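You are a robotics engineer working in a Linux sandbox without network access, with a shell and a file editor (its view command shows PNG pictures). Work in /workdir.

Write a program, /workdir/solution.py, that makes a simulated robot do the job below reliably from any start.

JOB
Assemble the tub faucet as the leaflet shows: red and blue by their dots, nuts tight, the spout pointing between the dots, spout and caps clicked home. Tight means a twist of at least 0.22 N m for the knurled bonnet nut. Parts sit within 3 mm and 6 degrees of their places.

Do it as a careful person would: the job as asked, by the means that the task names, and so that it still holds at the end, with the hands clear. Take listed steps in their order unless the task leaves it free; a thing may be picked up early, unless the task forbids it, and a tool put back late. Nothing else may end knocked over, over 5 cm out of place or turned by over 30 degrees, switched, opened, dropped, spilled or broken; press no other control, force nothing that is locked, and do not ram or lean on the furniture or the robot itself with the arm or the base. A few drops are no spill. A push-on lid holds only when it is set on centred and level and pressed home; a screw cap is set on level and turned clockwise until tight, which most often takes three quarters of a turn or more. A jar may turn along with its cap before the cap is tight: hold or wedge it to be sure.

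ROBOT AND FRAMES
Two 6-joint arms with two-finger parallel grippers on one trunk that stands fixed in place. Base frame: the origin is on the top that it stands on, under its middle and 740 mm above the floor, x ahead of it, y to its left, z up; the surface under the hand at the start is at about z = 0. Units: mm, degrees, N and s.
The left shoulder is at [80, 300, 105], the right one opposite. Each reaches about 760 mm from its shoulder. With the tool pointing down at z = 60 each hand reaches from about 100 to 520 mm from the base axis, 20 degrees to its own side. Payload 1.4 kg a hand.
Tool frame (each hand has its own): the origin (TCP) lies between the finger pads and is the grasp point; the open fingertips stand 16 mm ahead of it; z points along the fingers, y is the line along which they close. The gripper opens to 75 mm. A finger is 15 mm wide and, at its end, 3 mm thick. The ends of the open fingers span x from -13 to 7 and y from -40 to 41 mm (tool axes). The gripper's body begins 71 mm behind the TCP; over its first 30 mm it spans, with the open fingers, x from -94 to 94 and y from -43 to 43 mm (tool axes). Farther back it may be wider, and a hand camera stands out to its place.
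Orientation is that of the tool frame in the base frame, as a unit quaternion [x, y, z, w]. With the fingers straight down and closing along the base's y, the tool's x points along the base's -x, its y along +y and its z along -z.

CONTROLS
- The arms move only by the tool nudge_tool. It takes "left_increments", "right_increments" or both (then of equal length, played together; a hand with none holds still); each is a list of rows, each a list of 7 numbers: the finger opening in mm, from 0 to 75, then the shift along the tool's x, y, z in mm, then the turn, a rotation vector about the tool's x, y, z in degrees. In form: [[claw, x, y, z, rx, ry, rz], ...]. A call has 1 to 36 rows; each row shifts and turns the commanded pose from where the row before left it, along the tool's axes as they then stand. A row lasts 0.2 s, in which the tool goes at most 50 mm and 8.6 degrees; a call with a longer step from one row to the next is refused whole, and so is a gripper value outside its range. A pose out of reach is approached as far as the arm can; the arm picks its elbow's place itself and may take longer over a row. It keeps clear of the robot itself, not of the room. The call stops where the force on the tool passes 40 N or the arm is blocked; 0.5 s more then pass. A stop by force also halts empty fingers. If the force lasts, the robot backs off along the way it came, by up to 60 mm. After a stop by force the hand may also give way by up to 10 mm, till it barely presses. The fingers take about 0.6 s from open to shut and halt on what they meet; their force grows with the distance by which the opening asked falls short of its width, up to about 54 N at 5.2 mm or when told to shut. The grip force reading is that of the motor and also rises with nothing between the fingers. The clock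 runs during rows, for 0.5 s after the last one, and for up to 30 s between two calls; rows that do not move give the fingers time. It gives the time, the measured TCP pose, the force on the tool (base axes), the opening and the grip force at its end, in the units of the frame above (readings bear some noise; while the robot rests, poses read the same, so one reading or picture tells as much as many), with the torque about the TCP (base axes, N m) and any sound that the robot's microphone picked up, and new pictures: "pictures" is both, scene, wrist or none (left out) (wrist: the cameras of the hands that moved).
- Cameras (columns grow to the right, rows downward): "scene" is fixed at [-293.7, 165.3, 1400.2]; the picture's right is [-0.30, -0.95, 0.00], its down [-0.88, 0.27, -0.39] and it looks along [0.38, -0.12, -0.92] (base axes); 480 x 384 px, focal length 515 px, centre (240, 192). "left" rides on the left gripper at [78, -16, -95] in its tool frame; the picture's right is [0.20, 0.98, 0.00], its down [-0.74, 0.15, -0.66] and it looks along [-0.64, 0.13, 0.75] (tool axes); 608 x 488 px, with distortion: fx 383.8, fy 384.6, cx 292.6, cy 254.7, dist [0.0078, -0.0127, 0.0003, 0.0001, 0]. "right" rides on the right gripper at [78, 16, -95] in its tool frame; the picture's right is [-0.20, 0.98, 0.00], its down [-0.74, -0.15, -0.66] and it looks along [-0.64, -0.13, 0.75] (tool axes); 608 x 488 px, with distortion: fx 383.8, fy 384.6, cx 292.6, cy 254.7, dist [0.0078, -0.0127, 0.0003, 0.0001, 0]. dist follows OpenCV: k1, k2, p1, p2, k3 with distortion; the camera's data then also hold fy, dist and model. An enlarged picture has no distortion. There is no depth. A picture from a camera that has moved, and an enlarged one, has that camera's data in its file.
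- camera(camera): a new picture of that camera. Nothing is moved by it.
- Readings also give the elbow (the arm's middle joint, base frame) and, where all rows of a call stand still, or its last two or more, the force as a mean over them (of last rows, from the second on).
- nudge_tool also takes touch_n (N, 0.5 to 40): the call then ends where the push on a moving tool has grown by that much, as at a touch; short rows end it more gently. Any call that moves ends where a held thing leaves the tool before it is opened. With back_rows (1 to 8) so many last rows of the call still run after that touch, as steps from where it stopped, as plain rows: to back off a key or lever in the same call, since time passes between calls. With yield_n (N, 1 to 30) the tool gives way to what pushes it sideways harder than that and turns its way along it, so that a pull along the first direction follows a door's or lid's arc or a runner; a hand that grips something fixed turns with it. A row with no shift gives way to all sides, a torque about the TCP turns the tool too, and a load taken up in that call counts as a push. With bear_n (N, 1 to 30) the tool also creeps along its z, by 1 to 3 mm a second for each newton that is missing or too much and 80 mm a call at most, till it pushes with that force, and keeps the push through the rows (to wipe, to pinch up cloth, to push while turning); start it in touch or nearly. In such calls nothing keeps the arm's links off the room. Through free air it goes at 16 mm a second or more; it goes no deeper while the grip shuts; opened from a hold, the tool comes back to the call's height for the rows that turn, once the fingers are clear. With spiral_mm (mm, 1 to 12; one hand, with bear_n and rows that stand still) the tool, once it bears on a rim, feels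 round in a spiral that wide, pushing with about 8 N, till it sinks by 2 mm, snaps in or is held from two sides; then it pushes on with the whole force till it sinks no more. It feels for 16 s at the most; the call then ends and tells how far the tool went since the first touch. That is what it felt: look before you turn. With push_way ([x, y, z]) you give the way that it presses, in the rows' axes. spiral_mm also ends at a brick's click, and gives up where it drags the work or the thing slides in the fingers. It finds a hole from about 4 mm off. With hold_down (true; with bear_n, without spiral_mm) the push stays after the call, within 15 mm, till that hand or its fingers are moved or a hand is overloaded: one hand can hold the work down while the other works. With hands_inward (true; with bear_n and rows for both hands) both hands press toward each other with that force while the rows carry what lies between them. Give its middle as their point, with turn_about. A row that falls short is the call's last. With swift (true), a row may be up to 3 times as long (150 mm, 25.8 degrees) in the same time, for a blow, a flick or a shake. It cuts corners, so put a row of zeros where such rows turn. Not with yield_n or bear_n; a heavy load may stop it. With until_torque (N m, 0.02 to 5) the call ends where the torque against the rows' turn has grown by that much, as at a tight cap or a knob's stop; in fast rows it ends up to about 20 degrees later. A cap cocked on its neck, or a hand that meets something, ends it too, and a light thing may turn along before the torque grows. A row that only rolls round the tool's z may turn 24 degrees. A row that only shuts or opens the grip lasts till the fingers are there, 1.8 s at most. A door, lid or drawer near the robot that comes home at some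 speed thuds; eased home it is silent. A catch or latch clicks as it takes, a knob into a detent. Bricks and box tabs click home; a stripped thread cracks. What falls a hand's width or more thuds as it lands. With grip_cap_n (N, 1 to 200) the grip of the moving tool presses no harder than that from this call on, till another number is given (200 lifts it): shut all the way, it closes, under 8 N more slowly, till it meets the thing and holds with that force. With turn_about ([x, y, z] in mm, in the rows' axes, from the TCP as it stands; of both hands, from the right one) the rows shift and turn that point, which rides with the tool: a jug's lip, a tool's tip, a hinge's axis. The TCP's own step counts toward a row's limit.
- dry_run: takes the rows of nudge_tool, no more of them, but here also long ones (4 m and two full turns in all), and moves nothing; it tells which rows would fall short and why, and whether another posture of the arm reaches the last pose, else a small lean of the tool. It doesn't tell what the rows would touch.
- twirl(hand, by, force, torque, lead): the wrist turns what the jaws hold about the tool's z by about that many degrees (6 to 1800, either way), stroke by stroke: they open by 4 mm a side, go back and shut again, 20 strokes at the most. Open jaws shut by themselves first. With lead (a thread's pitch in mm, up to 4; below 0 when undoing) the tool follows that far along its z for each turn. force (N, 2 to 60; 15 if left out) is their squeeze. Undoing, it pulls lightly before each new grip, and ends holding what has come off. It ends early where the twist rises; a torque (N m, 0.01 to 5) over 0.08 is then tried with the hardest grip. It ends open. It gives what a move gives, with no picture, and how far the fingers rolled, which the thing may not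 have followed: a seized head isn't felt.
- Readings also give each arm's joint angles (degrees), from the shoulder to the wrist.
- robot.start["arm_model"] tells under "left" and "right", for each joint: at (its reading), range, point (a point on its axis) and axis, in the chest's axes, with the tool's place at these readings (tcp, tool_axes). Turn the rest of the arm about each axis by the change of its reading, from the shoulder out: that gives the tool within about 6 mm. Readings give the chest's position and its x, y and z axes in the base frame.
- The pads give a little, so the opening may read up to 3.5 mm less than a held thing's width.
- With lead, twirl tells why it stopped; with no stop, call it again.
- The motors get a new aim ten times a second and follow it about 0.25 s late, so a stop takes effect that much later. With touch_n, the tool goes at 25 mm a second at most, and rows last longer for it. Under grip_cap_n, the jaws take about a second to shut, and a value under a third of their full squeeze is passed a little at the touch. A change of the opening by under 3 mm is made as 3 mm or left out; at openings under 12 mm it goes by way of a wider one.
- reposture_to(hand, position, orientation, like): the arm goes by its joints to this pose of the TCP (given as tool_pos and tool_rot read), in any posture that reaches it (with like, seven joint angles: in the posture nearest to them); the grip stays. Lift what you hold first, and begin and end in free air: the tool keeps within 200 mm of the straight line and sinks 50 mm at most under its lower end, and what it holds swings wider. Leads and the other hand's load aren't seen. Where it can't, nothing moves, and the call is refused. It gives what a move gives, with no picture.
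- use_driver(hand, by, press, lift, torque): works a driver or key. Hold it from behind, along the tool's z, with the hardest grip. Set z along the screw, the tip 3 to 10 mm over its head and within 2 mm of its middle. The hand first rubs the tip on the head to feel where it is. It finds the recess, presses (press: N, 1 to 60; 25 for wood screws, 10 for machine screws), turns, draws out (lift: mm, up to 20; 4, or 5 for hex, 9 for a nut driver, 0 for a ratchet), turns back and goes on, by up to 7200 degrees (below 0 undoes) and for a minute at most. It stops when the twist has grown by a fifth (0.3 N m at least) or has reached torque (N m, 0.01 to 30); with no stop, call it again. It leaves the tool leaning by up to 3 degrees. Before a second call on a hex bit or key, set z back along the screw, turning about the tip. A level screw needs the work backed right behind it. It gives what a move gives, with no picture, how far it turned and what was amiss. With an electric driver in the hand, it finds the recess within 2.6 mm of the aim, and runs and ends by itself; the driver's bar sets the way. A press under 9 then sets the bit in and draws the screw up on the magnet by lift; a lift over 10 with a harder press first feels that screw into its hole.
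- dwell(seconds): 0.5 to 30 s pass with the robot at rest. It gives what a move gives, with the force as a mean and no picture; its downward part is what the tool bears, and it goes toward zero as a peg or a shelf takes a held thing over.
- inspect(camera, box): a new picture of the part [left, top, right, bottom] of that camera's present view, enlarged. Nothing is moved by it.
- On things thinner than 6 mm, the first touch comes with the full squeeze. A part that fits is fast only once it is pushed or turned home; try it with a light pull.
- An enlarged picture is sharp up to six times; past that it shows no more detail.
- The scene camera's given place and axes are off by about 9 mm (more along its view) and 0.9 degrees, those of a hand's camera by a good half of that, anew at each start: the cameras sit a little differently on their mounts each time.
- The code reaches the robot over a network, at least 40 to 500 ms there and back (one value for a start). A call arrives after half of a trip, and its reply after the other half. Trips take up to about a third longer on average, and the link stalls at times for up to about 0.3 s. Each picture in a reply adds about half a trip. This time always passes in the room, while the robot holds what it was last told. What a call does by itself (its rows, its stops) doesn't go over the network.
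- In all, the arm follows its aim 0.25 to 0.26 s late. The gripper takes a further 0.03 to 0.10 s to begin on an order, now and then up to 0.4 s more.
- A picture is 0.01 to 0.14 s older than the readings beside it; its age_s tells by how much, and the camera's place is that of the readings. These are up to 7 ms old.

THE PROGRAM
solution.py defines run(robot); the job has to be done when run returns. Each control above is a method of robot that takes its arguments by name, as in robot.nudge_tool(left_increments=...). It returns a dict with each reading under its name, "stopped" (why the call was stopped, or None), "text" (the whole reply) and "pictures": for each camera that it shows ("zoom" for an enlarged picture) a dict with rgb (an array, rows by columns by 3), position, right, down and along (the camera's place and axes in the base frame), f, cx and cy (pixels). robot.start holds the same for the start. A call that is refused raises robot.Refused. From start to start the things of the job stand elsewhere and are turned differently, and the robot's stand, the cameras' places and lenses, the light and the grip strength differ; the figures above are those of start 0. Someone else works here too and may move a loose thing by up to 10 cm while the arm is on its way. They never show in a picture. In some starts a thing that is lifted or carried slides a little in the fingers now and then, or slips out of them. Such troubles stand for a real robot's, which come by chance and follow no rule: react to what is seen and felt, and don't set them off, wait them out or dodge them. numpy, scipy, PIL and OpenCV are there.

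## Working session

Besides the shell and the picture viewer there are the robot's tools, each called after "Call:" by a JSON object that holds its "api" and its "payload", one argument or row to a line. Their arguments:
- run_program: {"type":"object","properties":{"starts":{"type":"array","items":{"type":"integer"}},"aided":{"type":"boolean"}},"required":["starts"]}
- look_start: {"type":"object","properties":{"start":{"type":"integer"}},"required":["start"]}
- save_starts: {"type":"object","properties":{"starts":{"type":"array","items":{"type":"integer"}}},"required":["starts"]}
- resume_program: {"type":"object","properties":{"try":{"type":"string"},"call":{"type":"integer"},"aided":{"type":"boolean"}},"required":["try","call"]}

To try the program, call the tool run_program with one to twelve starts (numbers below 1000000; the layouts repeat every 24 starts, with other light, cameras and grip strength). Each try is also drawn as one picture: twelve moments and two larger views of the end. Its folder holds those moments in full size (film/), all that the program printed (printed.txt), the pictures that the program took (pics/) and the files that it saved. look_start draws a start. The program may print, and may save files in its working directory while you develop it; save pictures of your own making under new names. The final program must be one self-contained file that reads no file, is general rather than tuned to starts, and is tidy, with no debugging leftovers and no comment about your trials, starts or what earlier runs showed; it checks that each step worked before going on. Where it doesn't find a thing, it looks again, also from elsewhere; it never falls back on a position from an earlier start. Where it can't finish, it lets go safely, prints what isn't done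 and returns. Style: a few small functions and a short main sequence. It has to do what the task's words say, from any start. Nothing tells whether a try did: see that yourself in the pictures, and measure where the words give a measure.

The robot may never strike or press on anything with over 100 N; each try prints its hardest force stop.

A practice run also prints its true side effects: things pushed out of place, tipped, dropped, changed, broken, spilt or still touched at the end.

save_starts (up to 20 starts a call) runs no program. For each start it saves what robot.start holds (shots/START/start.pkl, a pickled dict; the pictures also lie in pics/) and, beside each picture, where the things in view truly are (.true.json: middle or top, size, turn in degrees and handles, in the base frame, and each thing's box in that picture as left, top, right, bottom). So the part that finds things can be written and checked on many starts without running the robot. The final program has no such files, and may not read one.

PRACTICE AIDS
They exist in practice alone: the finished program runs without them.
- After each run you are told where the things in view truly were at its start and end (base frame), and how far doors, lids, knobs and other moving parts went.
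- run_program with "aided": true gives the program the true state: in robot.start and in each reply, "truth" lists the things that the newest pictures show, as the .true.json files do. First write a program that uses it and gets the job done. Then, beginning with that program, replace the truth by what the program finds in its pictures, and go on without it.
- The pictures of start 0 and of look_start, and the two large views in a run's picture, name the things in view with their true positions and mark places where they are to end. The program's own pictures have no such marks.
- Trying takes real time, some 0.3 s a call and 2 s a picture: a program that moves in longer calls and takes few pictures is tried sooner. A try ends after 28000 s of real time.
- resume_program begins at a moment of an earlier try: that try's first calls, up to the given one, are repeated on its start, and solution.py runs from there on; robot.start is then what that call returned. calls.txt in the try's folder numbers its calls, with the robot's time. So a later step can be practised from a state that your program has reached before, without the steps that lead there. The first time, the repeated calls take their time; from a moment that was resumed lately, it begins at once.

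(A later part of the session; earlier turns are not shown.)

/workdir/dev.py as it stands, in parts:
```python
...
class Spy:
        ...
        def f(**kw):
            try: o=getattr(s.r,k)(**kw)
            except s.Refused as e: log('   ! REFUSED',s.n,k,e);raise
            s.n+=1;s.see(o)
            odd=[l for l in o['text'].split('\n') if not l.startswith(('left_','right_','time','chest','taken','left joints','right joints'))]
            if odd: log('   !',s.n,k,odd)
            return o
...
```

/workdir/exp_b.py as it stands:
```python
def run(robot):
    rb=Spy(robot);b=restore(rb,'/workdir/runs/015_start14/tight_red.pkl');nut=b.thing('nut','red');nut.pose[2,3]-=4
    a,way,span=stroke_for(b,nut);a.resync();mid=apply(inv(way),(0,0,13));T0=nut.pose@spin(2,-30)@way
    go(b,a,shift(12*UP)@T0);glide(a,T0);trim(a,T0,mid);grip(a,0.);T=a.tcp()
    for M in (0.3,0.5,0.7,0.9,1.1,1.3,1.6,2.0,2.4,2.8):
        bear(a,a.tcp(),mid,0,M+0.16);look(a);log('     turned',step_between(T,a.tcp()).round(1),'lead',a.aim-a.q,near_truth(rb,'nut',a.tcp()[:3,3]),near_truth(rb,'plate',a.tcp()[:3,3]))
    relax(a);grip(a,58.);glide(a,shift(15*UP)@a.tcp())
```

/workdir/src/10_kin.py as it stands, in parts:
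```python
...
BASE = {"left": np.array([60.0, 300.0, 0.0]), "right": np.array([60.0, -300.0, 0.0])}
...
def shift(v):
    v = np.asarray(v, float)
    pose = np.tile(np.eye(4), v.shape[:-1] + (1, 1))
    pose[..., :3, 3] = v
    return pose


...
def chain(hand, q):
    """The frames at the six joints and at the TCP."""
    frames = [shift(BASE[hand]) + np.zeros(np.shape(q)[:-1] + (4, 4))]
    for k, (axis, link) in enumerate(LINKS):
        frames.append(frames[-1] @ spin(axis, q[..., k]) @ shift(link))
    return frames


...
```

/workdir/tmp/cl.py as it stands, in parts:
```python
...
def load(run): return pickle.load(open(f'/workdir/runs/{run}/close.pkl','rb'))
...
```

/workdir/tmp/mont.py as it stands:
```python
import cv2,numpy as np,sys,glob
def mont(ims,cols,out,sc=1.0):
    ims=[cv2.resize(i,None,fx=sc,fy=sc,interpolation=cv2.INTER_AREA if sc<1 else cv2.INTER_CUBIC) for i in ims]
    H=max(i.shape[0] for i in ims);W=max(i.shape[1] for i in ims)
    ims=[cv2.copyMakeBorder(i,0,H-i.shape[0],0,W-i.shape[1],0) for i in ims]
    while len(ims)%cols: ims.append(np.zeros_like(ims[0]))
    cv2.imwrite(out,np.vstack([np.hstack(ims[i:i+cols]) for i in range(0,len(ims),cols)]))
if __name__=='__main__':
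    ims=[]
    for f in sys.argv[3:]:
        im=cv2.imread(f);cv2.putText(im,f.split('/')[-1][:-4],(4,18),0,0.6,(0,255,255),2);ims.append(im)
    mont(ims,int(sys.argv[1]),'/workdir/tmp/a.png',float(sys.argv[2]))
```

```bash
cd /workdir
cat > tmp/sc2.py <<'E'
exec(open('/workdir/tmp/base_dev.py').read())
from scipy.optimize import minimize
good,bad=pickle.load(open('/workdir/tmp/sc.pkl','rb'))
X=[(h,q,op,0) for h,q,op in good]+[(h,q,op,1) for h,q,op,_ in bad]
Q=np.array([x[1] for x in X]);Y=np.array([x[3] for x in X]);OP=np.array([x[2] for x in X])
F=chain('right',Q);F=[shift(-BASE['right'])@f for f in F]
print('min J3 bad',np.sort(Q[Y==1,2])[:12].round(), 'max J3 good',np.sort(Q[Y==0,2])[-5:].round())
def seg(p,a,b):
    t=np.clip(((p-a)*(b-a)).sum(-1)/((b-a)**2).sum(-1),0,1);return norm(p-a-t[...,None]*(b-a),axis=-1)
ap=lambda f,p:(f@shift(np.array(p,float)))[:,:3,3]
line=lambda f,a,b,n=7:np.stack([ap(f,x) for x in np.linspace(a,b,n)],1)
hand={'finger':line(F[6],(0,0,10),(-20,0,-40)),'j6':line(F[6],(-44,0,-60),(-44,0,-166)),'palm':line(F[6],(-90,0,-70),(0,0,-70)),'cam':line(F[6],(30,0,-115),(80,0,-100)),'wrist':line(F[4],(0,0,-74),(0,0,0)),'motor5':line(F[4],(0,0,0),(-60,0,0))}
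body={'base':(np.zeros((len(Q),3)),np.zeros((len(Q),3))+[0,0,70]),'shoulder':(ap(F[1],(0,-20,0)),ap(F[1],(0,20,0))),'upper':(ap(F[1],(0,0,0)),ap(F[2],(0,0,0)))}
names=[];D=[]
for k,p in hand.items():
    for m,(a,b) in body.items(): names.append(k+'-'+m);D.append(seg(p,a[:,None],b[:,None]).min(1))
D=np.array(D).T
lim=np.percentile(D[Y==0],0.3,axis=0)
for n,l,d in zip(names,lim,D.T): print(n,round(l),'explains',(d[Y==1]<l).sum())
rest=(Y==1)&~(D<lim).any(1);print('unexplained',rest.sum(),'of',Y.sum())
for m in(3,6,10,15): print(m,((Y==1)&~(D<lim+m).any(1)).sum(),((Y==0)&(D<lim+m).any(1)).sum())
for i in np.flatnonzero(rest)[:400:12]: print(X[i][0],Q[i].round(),F[6][i,:3,3].round(),(D[i]-lim).min().round(),names[(D[i]-lim).argmin()])
E
python3 tmp/sc2.py
```

```text
min J3 bad [53. 67. 67. 71. 75. 76. 76. 77. 77. 77. 77. 78.] max J3 good [153. 155. 156. 158. 158.]
finger-base 90 explains 10
finger-shoulder 68 explains 10
finger-upper 71 explains 9
j6-base 137 explains 28
j6-shoulder 103 explains 41
j6-upper 107 explains 48
palm-base 112 explains 4
palm-shoulder 76 explains 2
palm-upper 77 explains 1
cam-base 87 explains 2
cam-shoulder 49 explains 3
cam-upper 45 explains 5
wrist-base 173 explains 4
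wrist-shoulder 135 explains 4
wrist-upper 135 explains 5
motor5-base 173 explains 4
motor5-shoulder 135 explains 4
motor5-upper 135 explains 5
unexplained 299 of 375
3 277 53
6 260 73
10 228 122
15 180 177
right [ 67. -31. 143.  66. -12.  66.] [-19. 142.  67.] 12.0 j6-base
right [ 95. -11. 102.  71.   1. -11.] [-13. 251. 178.] 107.0 cam-upper
left [ 41. -45. 136.  76.  -9. -51.] [ 86.  63. 104.] 14.0 j6-upper
left [ 80. -22. 147.  54.   9. -86.] [ 96. 141.  27.] 21.0 wrist-base
left [-103.   -7.   82.   74.   -0.   43.] [ -41. -304.  268.] 117.0 wrist-upper
right [-87. -34. 135.  62.  -1.  -6.] [   8. -151.   91.] 12.0 cam-upper
left [-97.   8.  85.  69.  -5.  80.] [  14. -376.  186.] 117.0 wrist-upper
right [ 55. -32. 145.  66. -11.  84.] [ 13. 150.  60.] 5.0 j6-base
right [97.  7. 91. 55. 16. 29.] [-23. 378. 164.] 117.0 wrist-upper
right [ 80.  -2. 123.  54.   0.  62.] [  5. 254.  54.] 103.0 wrist-upper
left [129. -41. 131.  84.  -8. -78.] [-53.  95. 118.] 14.0 j6-upper
left [-98. -28. 139.  64.   2.  44.] [   5. -138.   62.] 35.0 palm-base
left [-98.  11.  67.  79.  -4. -48.] [ -72. -361.  240.] 117.0 wrist-upper
right [104. -14. 102.  69. -10. -55.] [-60. 265. 195.] 117.0 wrist-upper
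left [-98.  -9.  92.  73.  -2.  34.] [ -10. -281.  221.] 117.0 wrist-upper
right [ 93.  24.  92.  63.   2. -63.] [ 24. 361.  54.] 117.0 wrist-upper
right [ 98.  -4.  83.  74.  -1. -44.] [-14. 310. 244.] 117.0 wrist-upper
left [-109.   -7.   81.   76.   -2.   49.] [ -64. -297.  269.] 117.0 wrist-upper
right [-69.  -9. 138.  62.   8. -28.] [   5. -132.   34.] 34.0 palm-base
left [131. -19. 147.  59.  19. -69.] [-10. 154.  37.] 12.0 j6-base
right [ 78. -17. 134.  66.   1. -11.] [ 39. 125.  61.] 15.0 cam-upper
right [ 30. -10. 139.  56.  -0.   2.] [118.  72.  22.] 1.0 cam-base
left [-90.   1.  77.  78.   0. -70.] [ -45. -335.  255.] 117.0 wrist-upper
right [-32. -32. 133.  70.  -1.  -7.] [106. -70.  96.] 9.0 cam-upper
left [ 73. -46. 135.  80.  10.  46.] [ 24.  86. 109.] 1.0 finger-upper
```

```bash
cd /workdir && ls && wc -l src/*.py dev.py exp_a.py exp_b.py
```

```text
__pycache__
build.py
dev.py
exp_a.py
exp_b.py
exp_close.py
exp_id.py
exp_survey.py
lib0.py
pics
runs
shots
solution.py
src
start0
tmp
   11 src/00_head.py
   96 src/10_kin.py
  174 src/20_arm.py
  134 src/25_shapes.py
  114 src/30_survey.py
  143 src/35_find.py
  132 src/40_room.py
   81 src/45_plan.py
   92 src/50_moves.py
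  119 src/60_hands.py
  140 src/70_job.py
   79 dev.py
   53 exp_a.py
    7 exp_b.py
 1375 total
```

```bash
cd /workdir && cat src/00_head.py src/10_kin.py src/20_arm.py
```

```text
"""Assembles the tub faucet in the leaflet's order."""
import itertools

import cv2
import numpy as np
from numpy.linalg import inv, norm
from scipy import ndimage
from scipy.sparse.csgraph import dijkstra
from scipy.spatial.transform import Rotation

cv2.setNumThreads(1)
# ---------------------------------------------------------------- kinematics
# Joint angles are in degrees and count the same way on both arms. A pose is a 4 x 4 matrix.

UP = np.array([0.0, 0.0, 1.0])
BASE = {"left": np.array([60.0, 300.0, 0.0]), "right": np.array([60.0, -300.0, 0.0])}
MIRROR = {"left": np.array([-1, 1, 1, 1, -1, -1]), "right": np.ones(6)}
LINKS = ((2, (20, 0, 105)), (1, (0, 0, 264)), (1, (-60, 0, 245)), (1, (0, 0, 74)), (0, (0, 0, 0)), (2, (44, 0, 166.3)))
LOWEST = np.array([-148.0, -88, 2, -88, -88, -118])
HIGHEST = np.array([148.0, 118, 175, 88, 88, 118])


def unit(v):
    return v / np.linalg.norm(v, axis=-1, keepdims=True)


def shift(v):
    v = np.asarray(v, float)
    pose = np.tile(np.eye(4), v.shape[:-1] + (1, 1))
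    pose[..., :3, 3] = v
    return pose


def spin(axis, degrees):
    angle = np.radians(degrees)
    pose = np.tile(np.eye(4), np.shape(angle) + (1, 1))
    i, j = (axis + 1) % 3, (axis + 2) % 3
    pose[..., i, i] = pose[..., j, j] = np.cos(angle)
    pose[..., j, i] = np.sin(angle)
    pose[..., i, j] = -np.sin(angle)
    return pose


def twist(step):
    """The pose of a shift (mm) and a rotation vector (degrees)."""
    pose = shift(step[:3])
    pose[:3, :3] = Rotation.from_rotvec(step[3:], degrees=True).as_matrix()
    return pose


def step_between(a, b):
    step = inv(a) @ b
    return np.concatenate([step[..., :3, 3], Rotation.from_matrix(step[..., :3, :3]).as_rotvec(degrees=True)], -1)


def apply(pose, points):
    return np.asarray(points, float) @ np.swapaxes(pose[..., :3, :3], -1, -2) + (
        pose[:3, 3] if pose.ndim == 2 else pose[..., None, :3, 3])


def chain(hand, q):
    """The frames at the six joints and at the TCP."""
    frames = [shift(BASE[hand]) + np.zeros(np.shape(q)[:-1] + (4, 4))]
    for k, (axis, link) in enumerate(LINKS):
        frames.append(frames[-1] @ spin(axis, q[..., k]) @ shift(link))
    return frames


def forward(hand, q):
    return chain(hand, q)[-1]


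def jacobian(hand, q, point):
    """How a point on the hand shifts (mm) and the hand turns (radians) for each radian of each joint."""
    frames = chain(hand, q)
    axes = np.array([frame[:3, axis] for frame, (axis, _) in zip(frames, LINKS)])
    return np.vstack([np.cross(axes, point - np.array(frames)[:6, :3, 3]).T, axes.T])


def backward(hand, pose):
    """The joint angles that give a TCP pose; NaN beyond the arm's length."""
    wrist = (pose @ shift(-np.array(LINKS[5][1])))[..., :3, 3] - BASE[hand]
    swing = np.degrees(np.arctan2(wrist[..., 1], wrist[..., 0]))
    turned = spin(2, -swing) @ pose
    slope = np.arctan2(turned[..., 0, 2], turned[..., 2, 2]) % (2 * np.pi)
    out = np.hypot(wrist[..., 0], wrist[..., 1]) - 20 - 74 * np.sin(slope)
    high = wrist[..., 2] - 105 - 74 * np.cos(slope)
    upper, fore = 264.0, np.hypot(60, 245)
    cosine = (out ** 2 + high ** 2 - upper ** 2 - fore ** 2) / (2 * upper * fore)
    bend = np.arccos(np.where(abs(cosine) <= 1, cosine, np.nan))
    shoulder = np.arctan2(out, high) - np.arctan2(fore * np.sin(bend), upper + fore * np.cos(bend))
    elbow = bend + np.arctan2(60, 245)
    rest = [shoulder, elbow, slope - shoulder - elbow, -np.arcsin(np.clip(turned[..., 1, 2], -1, 1)),
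            np.arctan2(turned[..., 1, 0], turned[..., 1, 1])]
    return np.stack([swing] + [np.degrees(a) for a in rest], -1)


def slack(q):
    """Degrees left to the nearest joint limit; the elbow keeps further off its stretched posture."""
    room = np.minimum(q - LOWEST - [0, 0, 20, 0, 0, 0], HIGHEST - q).min(-1)
    return np.nan_to_num(room, nan=-99.0)


def picture_pose(picture):
    pose = shift(picture["position"])
    pose[:3, :3] = Rotation.from_matrix(np.array([picture[k] for k in ("right", "down", "along")]).T).as_matrix()
    return pose
# ---------------------------------------------------------------- the arms

PLAY = np.array([0.165, 0.04, 0.03, 0.065, 0.07, 0.1])  # degrees by which a link trails its motor
FLEX = np.array([0.0, 0.05, 0.05, 0.3, 0.68, 0.45])  # degrees that a link gives for each N m
WEIGHTS = ((2, 14.4, (0, 0, -132)), (3, 9.6, (10, 0, -125)), (4, 8.5, (0, 0, -5)), (6, 8.8, (-39, 0, -76)))
FINGER = ((7, 0, 16), (7, 3, 16), (-3, 0, 16), (-3, 3, 16), (-45, 0, -30), (-45, 16, -30), (7, 0, -60), (7, 30, -55), (-45, 30, -55))
MIDDLE = {"left": np.array([340.0, 285, 100]), "right": np.array([340.0, -285, 100])}
WORKSPACE = np.array(list(itertools.product((-80.0, 80), (-120, 120), (-50, 50))))
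PER_CALL = 36


class Trouble(Exception):
    """A step did not work out."""


class Stopped(Trouble):
    """The robot ended a move before its last row."""


def gravity_torque(hand, q):
    frames, torque = chain(hand, q), np.zeros(np.shape(q))
    for link, weight, place in WEIGHTS:
        middle = (frames[link] @ shift(place))[..., :3, 3]
        for k in range(1, link):
            axis, lever = frames[k][..., :3, LINKS[k][0]], middle - frames[k][..., :3, 3]
            torque[..., k] -= weight / 1000 * (axis[..., 0] * lever[..., 1] - axis[..., 1] * lever[..., 0])
    return torque


class Arm:
    """One arm: its readings, its last aim, and how its hand and camera truly lie."""

    def __init__(self, robot, hand):
        self.robot, self.hand = robot, hand
        self.opening, self.held, self.other, self.clicks = 75.0, None, None, 0
        self.note(robot.start)
        self.aim = self.q
        self.given_mount = inv(forward(hand, self.q)) @ picture_pose(robot.start["pictures"][hand])
        self.adjust(np.zeros(17))

    def note(self, reply):
        self.reply = reply
        place = np.array(reply[self.hand + "_tool_pos"], float)
        pose = shift(place)
        pose[:3, :3] = Rotation.from_quat(reply[self.hand + "_tool_rot"]).as_matrix()
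        q = (np.delete(reply[self.hand + "_joint angles"], 2) - [0, 0, 0, 0, 90, 0]) * MIRROR[self.hand]
        now = forward(self.hand, q)
        miss = np.r_[place - now[:3, 3], Rotation.from_matrix(pose[:3, :3] @ now[:3, :3].T).as_rotvec()]
        trust = np.array([15.0, 15, 15, 1300, 1300, 1300])
        slopes = np.radians(jacobian(self.hand, q, place)) * trust[:, None]
        self.q = q + np.linalg.solve(slopes.T @ slopes + 30 ** 2 * np.eye(6), slopes.T @ (miss * trust))
        self.width = reply[self.hand + "_width"]
        self.clicks += "click" in reply["text"]

    def adjust(self, values):
        """Takes offsets of five joints, of the camera's mount and of the footing.

        The readings are set up to be right on the whole, which gives most of the footing."""
        self.offsets = np.r_[0, values[:5]]
        self.mount = shift(values[5:8]) @ self.given_mount @ twist(np.r_[0, 0, 0, values[8:11]])
        q = backward(self.hand, shift(MIDDLE[self.hand] + WORKSPACE) @ spin(1, 180))
        true = forward(self.hand, q + self.offsets + FLEX * gravity_torque(self.hand, q))[:, :3, 3]
        turn = Rotation.align_vectors(WORKSPACE, true - true.mean(0))[0].as_rotvec(degrees=True)
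        self.footing = shift(MIDDLE[self.hand]) @ twist(values[11:] + np.r_[0, 0, 0, turn]) @ shift(-true.mean(0))

    def bent(self, q):
        """The readings q of this moment, with the joints' play and the links' sag."""
        return q + FLEX * gravity_torque(self.hand, q) - PLAY * np.clip((self.aim - q) / 0.3, -1, 1)

    def pose_at(self, angles):
        return self.footing @ forward(self.hand, angles + self.offsets)

    def tcp(self):
        return self.pose_at(self.bent(self.q))

    def joints_for(self, pose):
        """The readings at which the TCP truly has this pose (or these poses)."""
        q = backward(self.hand, inv(self.footing) @ pose) - self.offsets
        return q - FLEX * gravity_torque(self.hand, q)

    def rows(self, path):
        poses = forward(self.hand, np.array([self.aim] + list(path)))
        return [[float(self.opening)] + step.tolist() for step in step_between(poses[:-1], poses[1:])]

    def count(self, start, end, speed=1.0):
        """How many rows the way between two postures takes."""
        poses = forward(self.hand, np.linspace(start, end, 9))
        steps = step_between(poses[:-1], poses[1:])
        longest = max(norm(steps[:, :3], axis=1).max() / 48, norm(steps[:, 3:], axis=1).max() / 8.3)
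        return max(1, int(np.ceil(8 * longest / speed)))

    def through(self, postures, speed=1.0):
        path, start = [], self.aim
        for end in postures:
            path += list(np.linspace(start, end, self.count(start, end, speed) + 1)[1:])
            start = end
        return path

    def resync(self, q=None):
        """Gives the arm an absolute aim, so that later rows start from a known one."""
        q = self.q if q is None else q
        pose = forward(self.hand, q)
        self.note(self.robot.reposture_to(hand=self.hand, position=pose[:3, 3].tolist(),
                                          orientation=Rotation.from_matrix(pose[:3, :3]).as_quat().tolist()))
        self.aim = q

    def view(self, picture):
        """A picture of this hand's camera, with the place where the camera truly was."""
        q = backward(self.hand, picture_pose(picture) @ inv(self.given_mount))
        return View(picture, self, self.bent(q))


def play(paths, **options):
    """Plays equally long joint paths of one or both arms; returns the last reply."""
    length = len(next(iter(paths.values())))
    for first in range(0, length, PER_CALL):
        parts = {arm: np.clip(path[first:first + PER_CALL], LOWEST + 0.1, HIGHEST - 0.1) for arm, path in paths.items()}
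        rows = {arm.hand + "_increments": arm.rows(part) for arm, part in parts.items()}
        reply = next(iter(paths)).robot.nudge_tool(**rows, **(options if first + PER_CALL >= length else {}))
        for arm, part in parts.items():
            arm.note(reply)
            arm.aim = arm.q if reply["stopped"] else part[-1]
        if reply["stopped"]:
            raise Stopped("a move was " + str(reply["stopped"]))
    return reply


class View:
    """A picture without distortion, and its camera."""

    def __init__(self, picture, arm, bent):
        self.arm, self.bent = arm, bent
        self.lens = np.array([[picture["f"], 0, picture["cx"] - 0.5],
                              [0, picture.get("fy", picture["f"]), picture["cy"] - 0.5], [0, 0, 1]])
        self.rgb = np.ascontiguousarray(picture["rgb"], np.uint8)
        if "dist" in picture:
            self.rgb = cv2.undistort(self.rgb, self.lens, np.array(picture["dist"], float))
        self.width, self.load = arm.width, arm.held and apply(arm.held.hold, arm.held.shape[:, :3])
        self.place()

    def place(self):
        self.tcp = self.arm.pose_at(self.bent)
        self.pose = self.tcp @ self.arm.mount
        self.eye = self.pose[:3, 3]
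        self.room = hand_mask(self)

    def project(self, points):
        seen = (np.asarray(points, float) - self.eye) @ self.pose[:3, :3] @ self.lens.T
        return seen[..., :2] / np.maximum(seen[..., 2:], 1.0)

    def rays(self, pixels):
        return unit(np.insert(np.asarray(pixels, float), 2, 1.0, -1) @ inv(self.lens).T @ self.pose[:3, :3].T)

    def on_level(self, pixels, z):
        rays = self.rays(pixels)
        return self.eye + rays * (z - self.eye[2]) / np.minimum(rays[..., 2:], -1e-3)

    def sample(self, pixels):
        return cv2.remap(self.rgb, np.asarray(pixels, np.float32), None, cv2.INTER_LINEAR).astype(np.float32)

    def shows(self, pixels):
        """True for pixels in the picture that the hand itself does not hide."""
        column, row = np.moveaxis(np.clip(pixels, 0, np.array(self.room.shape[::-1]) - 1).astype(int), -1, 0)
        return self.room[row, column]


def hand_mask(view, margin=5, loaded=True):
    mask = np.pad(np.ones(np.array(view.rgb.shape[:2]) - 2, np.uint8), 1)
    finger = np.array(FINGER) + [0, view.width / 2, 0]
    parts = [finger, finger * [1, -1, 1], list(itertools.product((-94, 7), (-50, 50), (-62, -80)))]
    for corners in parts + ([view.load] if loaded and view.load is not None else []):
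        pixels = view.project(apply(view.tcp, corners))
        cv2.fillConvexPoly(mask, cv2.convexHull(pixels.round().astype(np.int32)), 0)
    return cv2.erode(mask, np.ones((2 * margin + 1,) * 2, np.uint8)) > 0
```

```bash
cd /workdir && cat src/25_shapes.py src/30_survey.py
```

```text
# ---------------------------------------------------------------- shapes, and fitting them to pictures

DECK, RIM, POST_TOP, BOARD = 46.0, 66.0, 86.0, 20.0  # heights: plate, valve body, post, spout holder
VALVES = {"red": (-115.0, 0.0), "blue": (115.0, 0.0)}
POST, PIN = (0.0, 12.0), (0.0, -69.7)  # on the plate, on the spout
SEAT = (0.0, 57.5, BOARD)  # the spout's place on its holder


def mesh(grid, crease=30.0):
    """The edges of a surface made of stacked loops, without the first and the last loop.

    A row holds an edge's middle, its span, the normals on both sides, and whether it is convex and sharp."""
    after = np.roll(grid, -1, 1)
    normals = unit(np.cross(after[1:] - grid[:-1], grid[1:] - after[:-1]))
    centres = (grid[1:] + grid[:-1] + after[1:] + after[:-1]) / 4
    loops = (grid[1:-1], after[1:-1], normals[:-1], normals[1:], centres[1:])
    seams = (grid[1:-2], grid[2:-1], np.roll(normals, 1, 1)[1:-1], normals[1:-1], centres[1:-1])
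    a, b, first, second, beyond = [np.concatenate(pair).reshape(-1, 3) for pair in zip(loops, seams)]
    convex = (first * (beyond - a)).sum(1) < 1e-6
    sharp = (first * second).sum(1) < np.cos(np.radians(crease))
    return np.c_[(a + b) / 2, b - a, first, second, convex, sharp]


def lathe(profile, at=(0, 0), sides=32, crease=30.0):
    """A turned body from its (radius, height) profile."""
    profile = np.array(profile, float)
    rows = [np.linspace(a, b, int(abs(b[1] - a[1]) / 3) + 2)[1:] for a, b in zip(profile[1:-2], profile[2:-1])]
    radius, height = np.vstack([profile[:2], *rows, profile[-1]]).T[..., None]
    angle = np.linspace(0, 2 * np.pi, sides, endpoint=False)
    return mesh(np.stack([at[0] + radius * np.cos(angle), at[1] + radius * np.sin(angle), height + 0 * angle], -1), crease)


def slab(length, width, top):
    """The far edges of a board's top."""
    corners = np.array([[1, 1], [-1, 1], [-1, -1], [1, -1], [1, 1]]) * [length / 2, width / 2]
    loop = np.vstack([np.linspace(a, b, 20, endpoint=False) for a, b in zip(corners, corners[1:])])
    return mesh(np.array([np.insert(loop * size, 2, z, 1) for size, z in ((1, top - 5), (1, top), (0.5, top))]), 100.0)


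def arch():
    bend, around = np.meshgrid(np.radians(np.linspace(2, 152, 40)), np.linspace(0, 2 * np.pi, 32, endpoint=False), indexing="ij")
    boxy = (np.cos(around) ** 4 + np.sin(around) ** 4) ** -0.25
    radius = 69.2 + (9.6 - 1.55 * bend) * boxy * np.sin(around)
    across = (18.0 + 0.9 * bend) * boxy * np.cos(around)
    return mesh(np.stack([across, radius * np.cos(bend) - 68.7, radius * np.sin(bend) + 34.3], -1), 100.0)


def valve(at):
    return lathe([(9, DECK), (15.6, DECK), (15.6, RIM - 1), (14.6, RIM), (12.5, RIM), (11.5, RIM - 1), (11.5, DECK)], at, 24)


def post(at):
    return lathe([(5, DECK), (10, DECK), (10, POST_TOP - 2.5), (7.5, POST_TOP), (1, POST_TOP)], at)


def ring(radius, at, z):
    return lathe([(radius, z - 1), (radius, z), (1, z)], at, 20)


SHAPES = {
    "cartridge": lathe([(1, 0), (11, 0), (11, 25), (4, 25), (4, 79.5), (2.8, 81), (1, 81)], sides=24),
    "nut": lathe([(9, 0), (19.7, 0), (19.7, 21), (18.6, 22), (5.2, 22), (5.2, 15)]),
    "cover": lathe([(9, 0), (26, 0), (26, 2), (24.5, 6), (24.5, 36), (21.9, 39.7), (5, 41), (5, 35)], crease=28.0),
    "knob": lathe([(9, 0), (13.5, 0), (20, 6), (22.5, 15), (22.5, 22), (19, 30), (10.2, 36), (5, 36)], crease=100.0),
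    "cap": lathe([(1, 0), (9, 0), (9, 11), (7, 13), (4, 13.8), (1, 14)], sides=24, crease=40.0),
    "flange": lathe([(12, 0), (27, 0), (27, 7.6), (23, 11), (10.9, 11), (10.9, 5)], crease=45.0),
    "button": lathe([(1, 0), (8.5, 0), (8.5, 14), (6.5, 16), (4, 16.8), (1, 17)], sides=24, crease=40.0),
    "spout": np.vstack([lathe([(9, 0), (20, 0), (20, 35), (18, 37), (9, 37)]), arch(),
                        lathe([(3, 108), (3, 112), (3, 119.5), (2, 120.5), (1, 120.5)], PIN, 16)]),
    "holder": np.vstack([slab(190, 175, BOARD)] + [ring(12, (x, 7.5), BOARD) for x in (-70, 70)]),
    "plate": np.vstack([slab(360, 110, DECK), post(POST)]
                       + [part for at in VALVES.values() for part in (valve(at), ring(7.5, (at[0], -42), DECK))]),
}
SHAPES["holder"] = np.vstack([SHAPES["holder"], SHAPES["spout"] + np.r_[SEAT, np.zeros(11)]])
TONES = np.array([[0.4, 0.5, 0.1], [2.0, -2.0, 0.0], [-0.7, -0.7, 1.4]], np.float32) / 6  # brightness and two hues


def outline(shape, pose, view):
    """The edges that a view shows of a shape: their middles, their pixels, normals there, and weights."""
    toward = apply(inv(pose), view.eye) - shape[:, :3]
    first, second = (toward * shape[:, 6:9]).sum(1) > 0, (toward * shape[:, 9:12]).sum(1) > 0
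    shown = shape[((first != second) & (shape[:, 12] > 0)) | (first & second & (shape[:, 13] > 0))]
    pixels, ends = [view.project(apply(pose, shown[:, :3] + k * shown[:, 3:6])) for k in (0, 0.1)]
    keep = view.shows(pixels) & (norm(ends - pixels, axis=1) > 0.03)
    along = (ends - pixels)[keep]
    return shown[keep, :3], pixels[keep], unit(along[:, ::-1] * [1, -1]), np.minimum(norm(along, axis=1) * 2.5, 1.0)


def edges_near(view, pixels, normals, reach):
    """How far along each normal the likeliest edge lies (pixels), and how clear it is (0 to 1)."""
    steps = np.arange(-int(reach) - 3, int(reach) + 4)
    line = pixels[:, None] + normals[:, None] * steps[:, None]
    sideways = (normals[:, ::-1] * [1, -1])[:, None]
    colours = sum(view.sample(line + side * sideways) for side in (-1, 0, 1)) / 3
    tones = np.sqrt(colours + 10) @ TONES.T
    slope = norm(tones[:, 2:] - tones[:, :-2], axis=2)
    before, here, after = slope[:, :-2], slope[:, 1:-1], slope[:, 2:]
    clear = (here >= before) * (here > after) * here ** 2 / (here ** 2 + 0.15 ** 2)
    best = np.arange(len(pixels)), (clear * here ** 0.25 * np.exp(-(steps[2:-2] / reach) ** 2)).argmax(1)
    between = (after - before)[best] / np.maximum(2 * (2 * here - before - after)[best], 1e-4)
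    return steps[2:-2][best[1]] + np.clip(between, -0.5, 0.5), clear[best]


def fit(shape, pose, views, freedom, reaches=(6.0, 4.0, 2.5, 1.5, 1.0, 1.0), frame=None):
    """Shifts and turns a shape onto the edges in the views; returns its pose and how well each view agrees.

    freedom tells by how much (mm, degrees) it may be off along and about the axes of frame; reaches are in mm."""
    frame = pose if frame is None else frame
    tie, free = inv(frame) @ pose, np.flatnonzero(freedom)
    stiff = np.diag(np.array(freedom, float)[free] ** -2.0)
    step, agreement = np.zeros(6), np.zeros((len(views), 2))
    for reach in reaches:
        pose = frame @ twist(step) @ tie
        nudged = np.array([frame @ twist(step + 0.1 * np.eye(6)[k]) @ tie for k in free])
        normal, pull = stiff.copy(), -stiff @ step[free]
        for k, view in enumerate(views):
            points, pixels, normals, weights = outline(shape, pose, view)
            if len(points) < 6:
                agreement[k] = 0
                continue
            span = max(1.5, reach * view.lens[0, 0] / norm(apply(pose, points.mean(0)) - view.eye))
            offsets, clear = edges_near(view, pixels, normals, span)
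            slopes = ((view.project(apply(nudged, points)) - pixels) * normals).sum(-1) / 0.1
            agreeing = weights * clear / (1 + (1.5 * offsets / span) ** 2) ** 2
            agreement[k] = agreeing.sum(), weights.sum()
            trust = agreeing * min(1.0, 60 / weights.sum()) / (0.5 * span) ** 2
            normal += slopes * trust @ slopes.T
            pull += slopes * trust @ offsets
        step[free] += np.linalg.solve(normal, pull)
    return frame @ twist(step) @ tie, agreement


def rating(agreement):
    return agreement[:, 0].sum() / (agreement[:, 1].sum() + 5)
# ---------------------------------------------------------------- survey and self-calibration

SURVEY = np.array([[20, -5, 80, 83, 0, 30], [48, -38, 102, 81, 7, 84], [14, -39, 113, 77, -38, 89],
                   [-4, -6, 97, 83, -47, 96], [0, 7, 70, 82, -37, 90], [-64, -37, 106, 81, -47, 103],
                   [25, -30, 105, 70, 10, -20], [46, -5, 105, 73, 67, -89], [17, -25, 96, 81, 43, -106],
                   [11, -20, 118, 80, 51, -103], [-22, -14, 95, 81, 44, -112]], float)


def keypoints(view):
    sift = cv2.SIFT_create(900, contrastThreshold=0.012, enable_precise_upscale=True)
    points, marks = sift.detectAndCompute(cv2.cvtColor(view.rgb, cv2.COLOR_RGB2GRAY), hand_mask(view, 25).astype(np.uint8))
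    if len(points) < 2:
        return np.zeros((2, 3)), np.zeros((2, 128), np.float32)
    return view.rays([p.pt for p in points]) @ view.pose[:3, :3], np.sqrt(marks / marks.sum(1, keepdims=True))


def crossings(poses, first, second, rays_a, rays_b):
    """Where matched rays come closest, by what angle (degrees) they miss, and how unsure that place is."""
    a, b = np.einsum("nij,nj->ni", poses[first, :3, :3], rays_a), np.einsum("nij,nj->ni", poses[second, :3, :3], rays_b)
    eye, line = poses[first, :3, 3], poses[second, :3, 3] - poses[first, :3, 3]
    across = np.cross(a, b)
    sine = np.maximum(norm(across, axis=1), 1e-3)
    far_a, far_b = [(np.cross(line, ray) * across).sum(1) / sine ** 2 for ray in (b, a)]
    points = eye + (a * far_a[:, None] + line + b * far_b[:, None]) / 2
    far = np.hypot(far_a, far_b) + 1e-6
    miss = np.degrees((line * across).sum(1) / sine / far)
    return points, np.where(np.minimum(far_a, far_b) > 60, miss, 20.0), np.radians(far / sine)


class Calibration:
    """Finds the arms' joint offsets, footings and camera mounts from spots seen in two pictures."""

    SPREAD = np.array([0.35, 0.6, 2.7, 1.5, 2.0, 6, 5, 7, 0.35, 0.3, 0.3, 0.7, 0.7, 0.7, 0.17, 0.17, 0.13])

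    def __init__(self, arms):
        self.arms, self.views, self.marks, self.matches = arms, [], [], []
        self.guess = np.zeros(2 * len(self.SPREAD))

    def add(self, view):
        """Matches a view with the earlier ones. A match: both views' numbers, both rays, a weight, a known height."""
        rays, marks = keypoints(view)
        for k, (old_rays, old_marks) in enumerate(self.marks):
            apart = np.sqrt(np.maximum(2 - 2 * marks @ old_marks.T, 0))
            best, two = apart.argmin(1), np.partition(apart, 1, axis=1)
            keep = np.flatnonzero((two[:, 0] < 0.72 * two[:, 1]) & (apart.argmin(0)[best] == np.arange(len(best))))
            keep = keep[np.argsort(two[keep, 0])[:50]] if len(keep) >= 6 else []
            self.matches += [(len(self.views), k, rays[n], old_rays[best[n]], min(1.0, np.sqrt(20 / len(keep))), np.nan) for n in keep]
        self.views.append(view)
        self.marks.append((rays, marks))

    def anchor(self, shape, pose, height):
        """Adds a part that stands on the table as a spot of known height."""
        rays = {}
        for k, view in enumerate(self.views):
            seen, agreement = fit(shape, pose, [view], (4, 4, 0, 0, 0, 0), (3, 2, 1, 1), view.pose)
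            if rating(agreement) > 0.4:
                rays[k] = unit(apply(inv(view.pose) @ seen, (0, 0, height)))
        self.matches += [(i, j, rays[i], rays[j], 1.0, height) for i, j in itertools.combinations(rays, 2)]

    def cameras(self, guess):
        poses = np.zeros((len(self.views), 4, 4))
        for arm, values in zip(self.arms, np.split(guess, 2) * self.SPREAD):
            arm.adjust(values)
            mine = [k for k, view in enumerate(self.views) if view.arm is arm]
            poses[mine] = arm.pose_at(np.array([self.views[k].bent for k in mine])) @ arm.mount
        return poses

    def solve(self, scales):
        """Refines the guess, taking misses of up to about these angles as good; returns the good spots."""
        *rays, weights, known = [np.array(column) for column in zip(*self.matches)]

        def misfit(guess, levels):
            points, miss, unsure = crossings(self.cameras(guess), *rays)
            return np.r_[miss, np.nan_to_num((points[:, 2] - levels) / unsure)]

        for scale in scales:
            points, miss, unsure = crossings(self.cameras(self.guess), *rays)
            good, levels = (abs(miss) < 2 * scale) & (unsure < 25), known.copy()
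            for height in (0.0, BOARD, DECK) if scale < 0.2 else ():
                levels[good & np.isnan(known) & (abs(points[:, 2] - height) < 3)] = height
            now = misfit(self.guess, levels)
            slopes = np.array([misfit(self.guess + 1e-4 * step, levels) - now for step in np.eye(len(self.guess))]) / 1e-4
            start = self.guess.copy()
            for _ in range(6):
                trust = (np.tile(weights, 2) / (2 * scale) / (1 + ((now + (self.guess - start) @ slopes) / scale) ** 2 / 4)) ** 2
                self.guess = start - np.linalg.solve(slopes * trust @ slopes.T + np.eye(len(start)), slopes * trust @ now + start)
        points, miss, unsure = crossings(self.cameras(self.guess), *rays)
        for view in self.views:
            view.place()
        return points[(abs(miss) < 2 * scale) & (unsure < 25)]

    def begin(self, views):
        for view in views:
            self.add(view)
        return self.solve((3.0, 2.0, 1.0, 0.5, 0.25, 0.15, 0.1, 0.08))


def move_both(arms, postures, **options):
    rows = max(arm.count(arm.aim, posture) for arm, posture in zip(arms, postures))
    return play({arm: list(np.linspace(arm.aim, posture, rows + 1)[1:]) + [posture] * 2
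                 for arm, posture in zip(arms, postures)}, **options)


def survey(arms):
    """Raises both hands and looks over the whole table from above."""
    move_both(arms, [arm.q + [0, -15, 0, -4, 0, 0] for arm in arms])
    for arm in arms:
        arm.resync(arm.aim)
        arm.opening = 0.0
    views = []
    for posture in SURVEY:
        reply = move_both(arms, [posture * MIRROR[arm.hand] for arm in arms], pictures="wrist")
        views += [arm.view(reply["pictures"][arm.hand]) for arm in arms]
    return views
```

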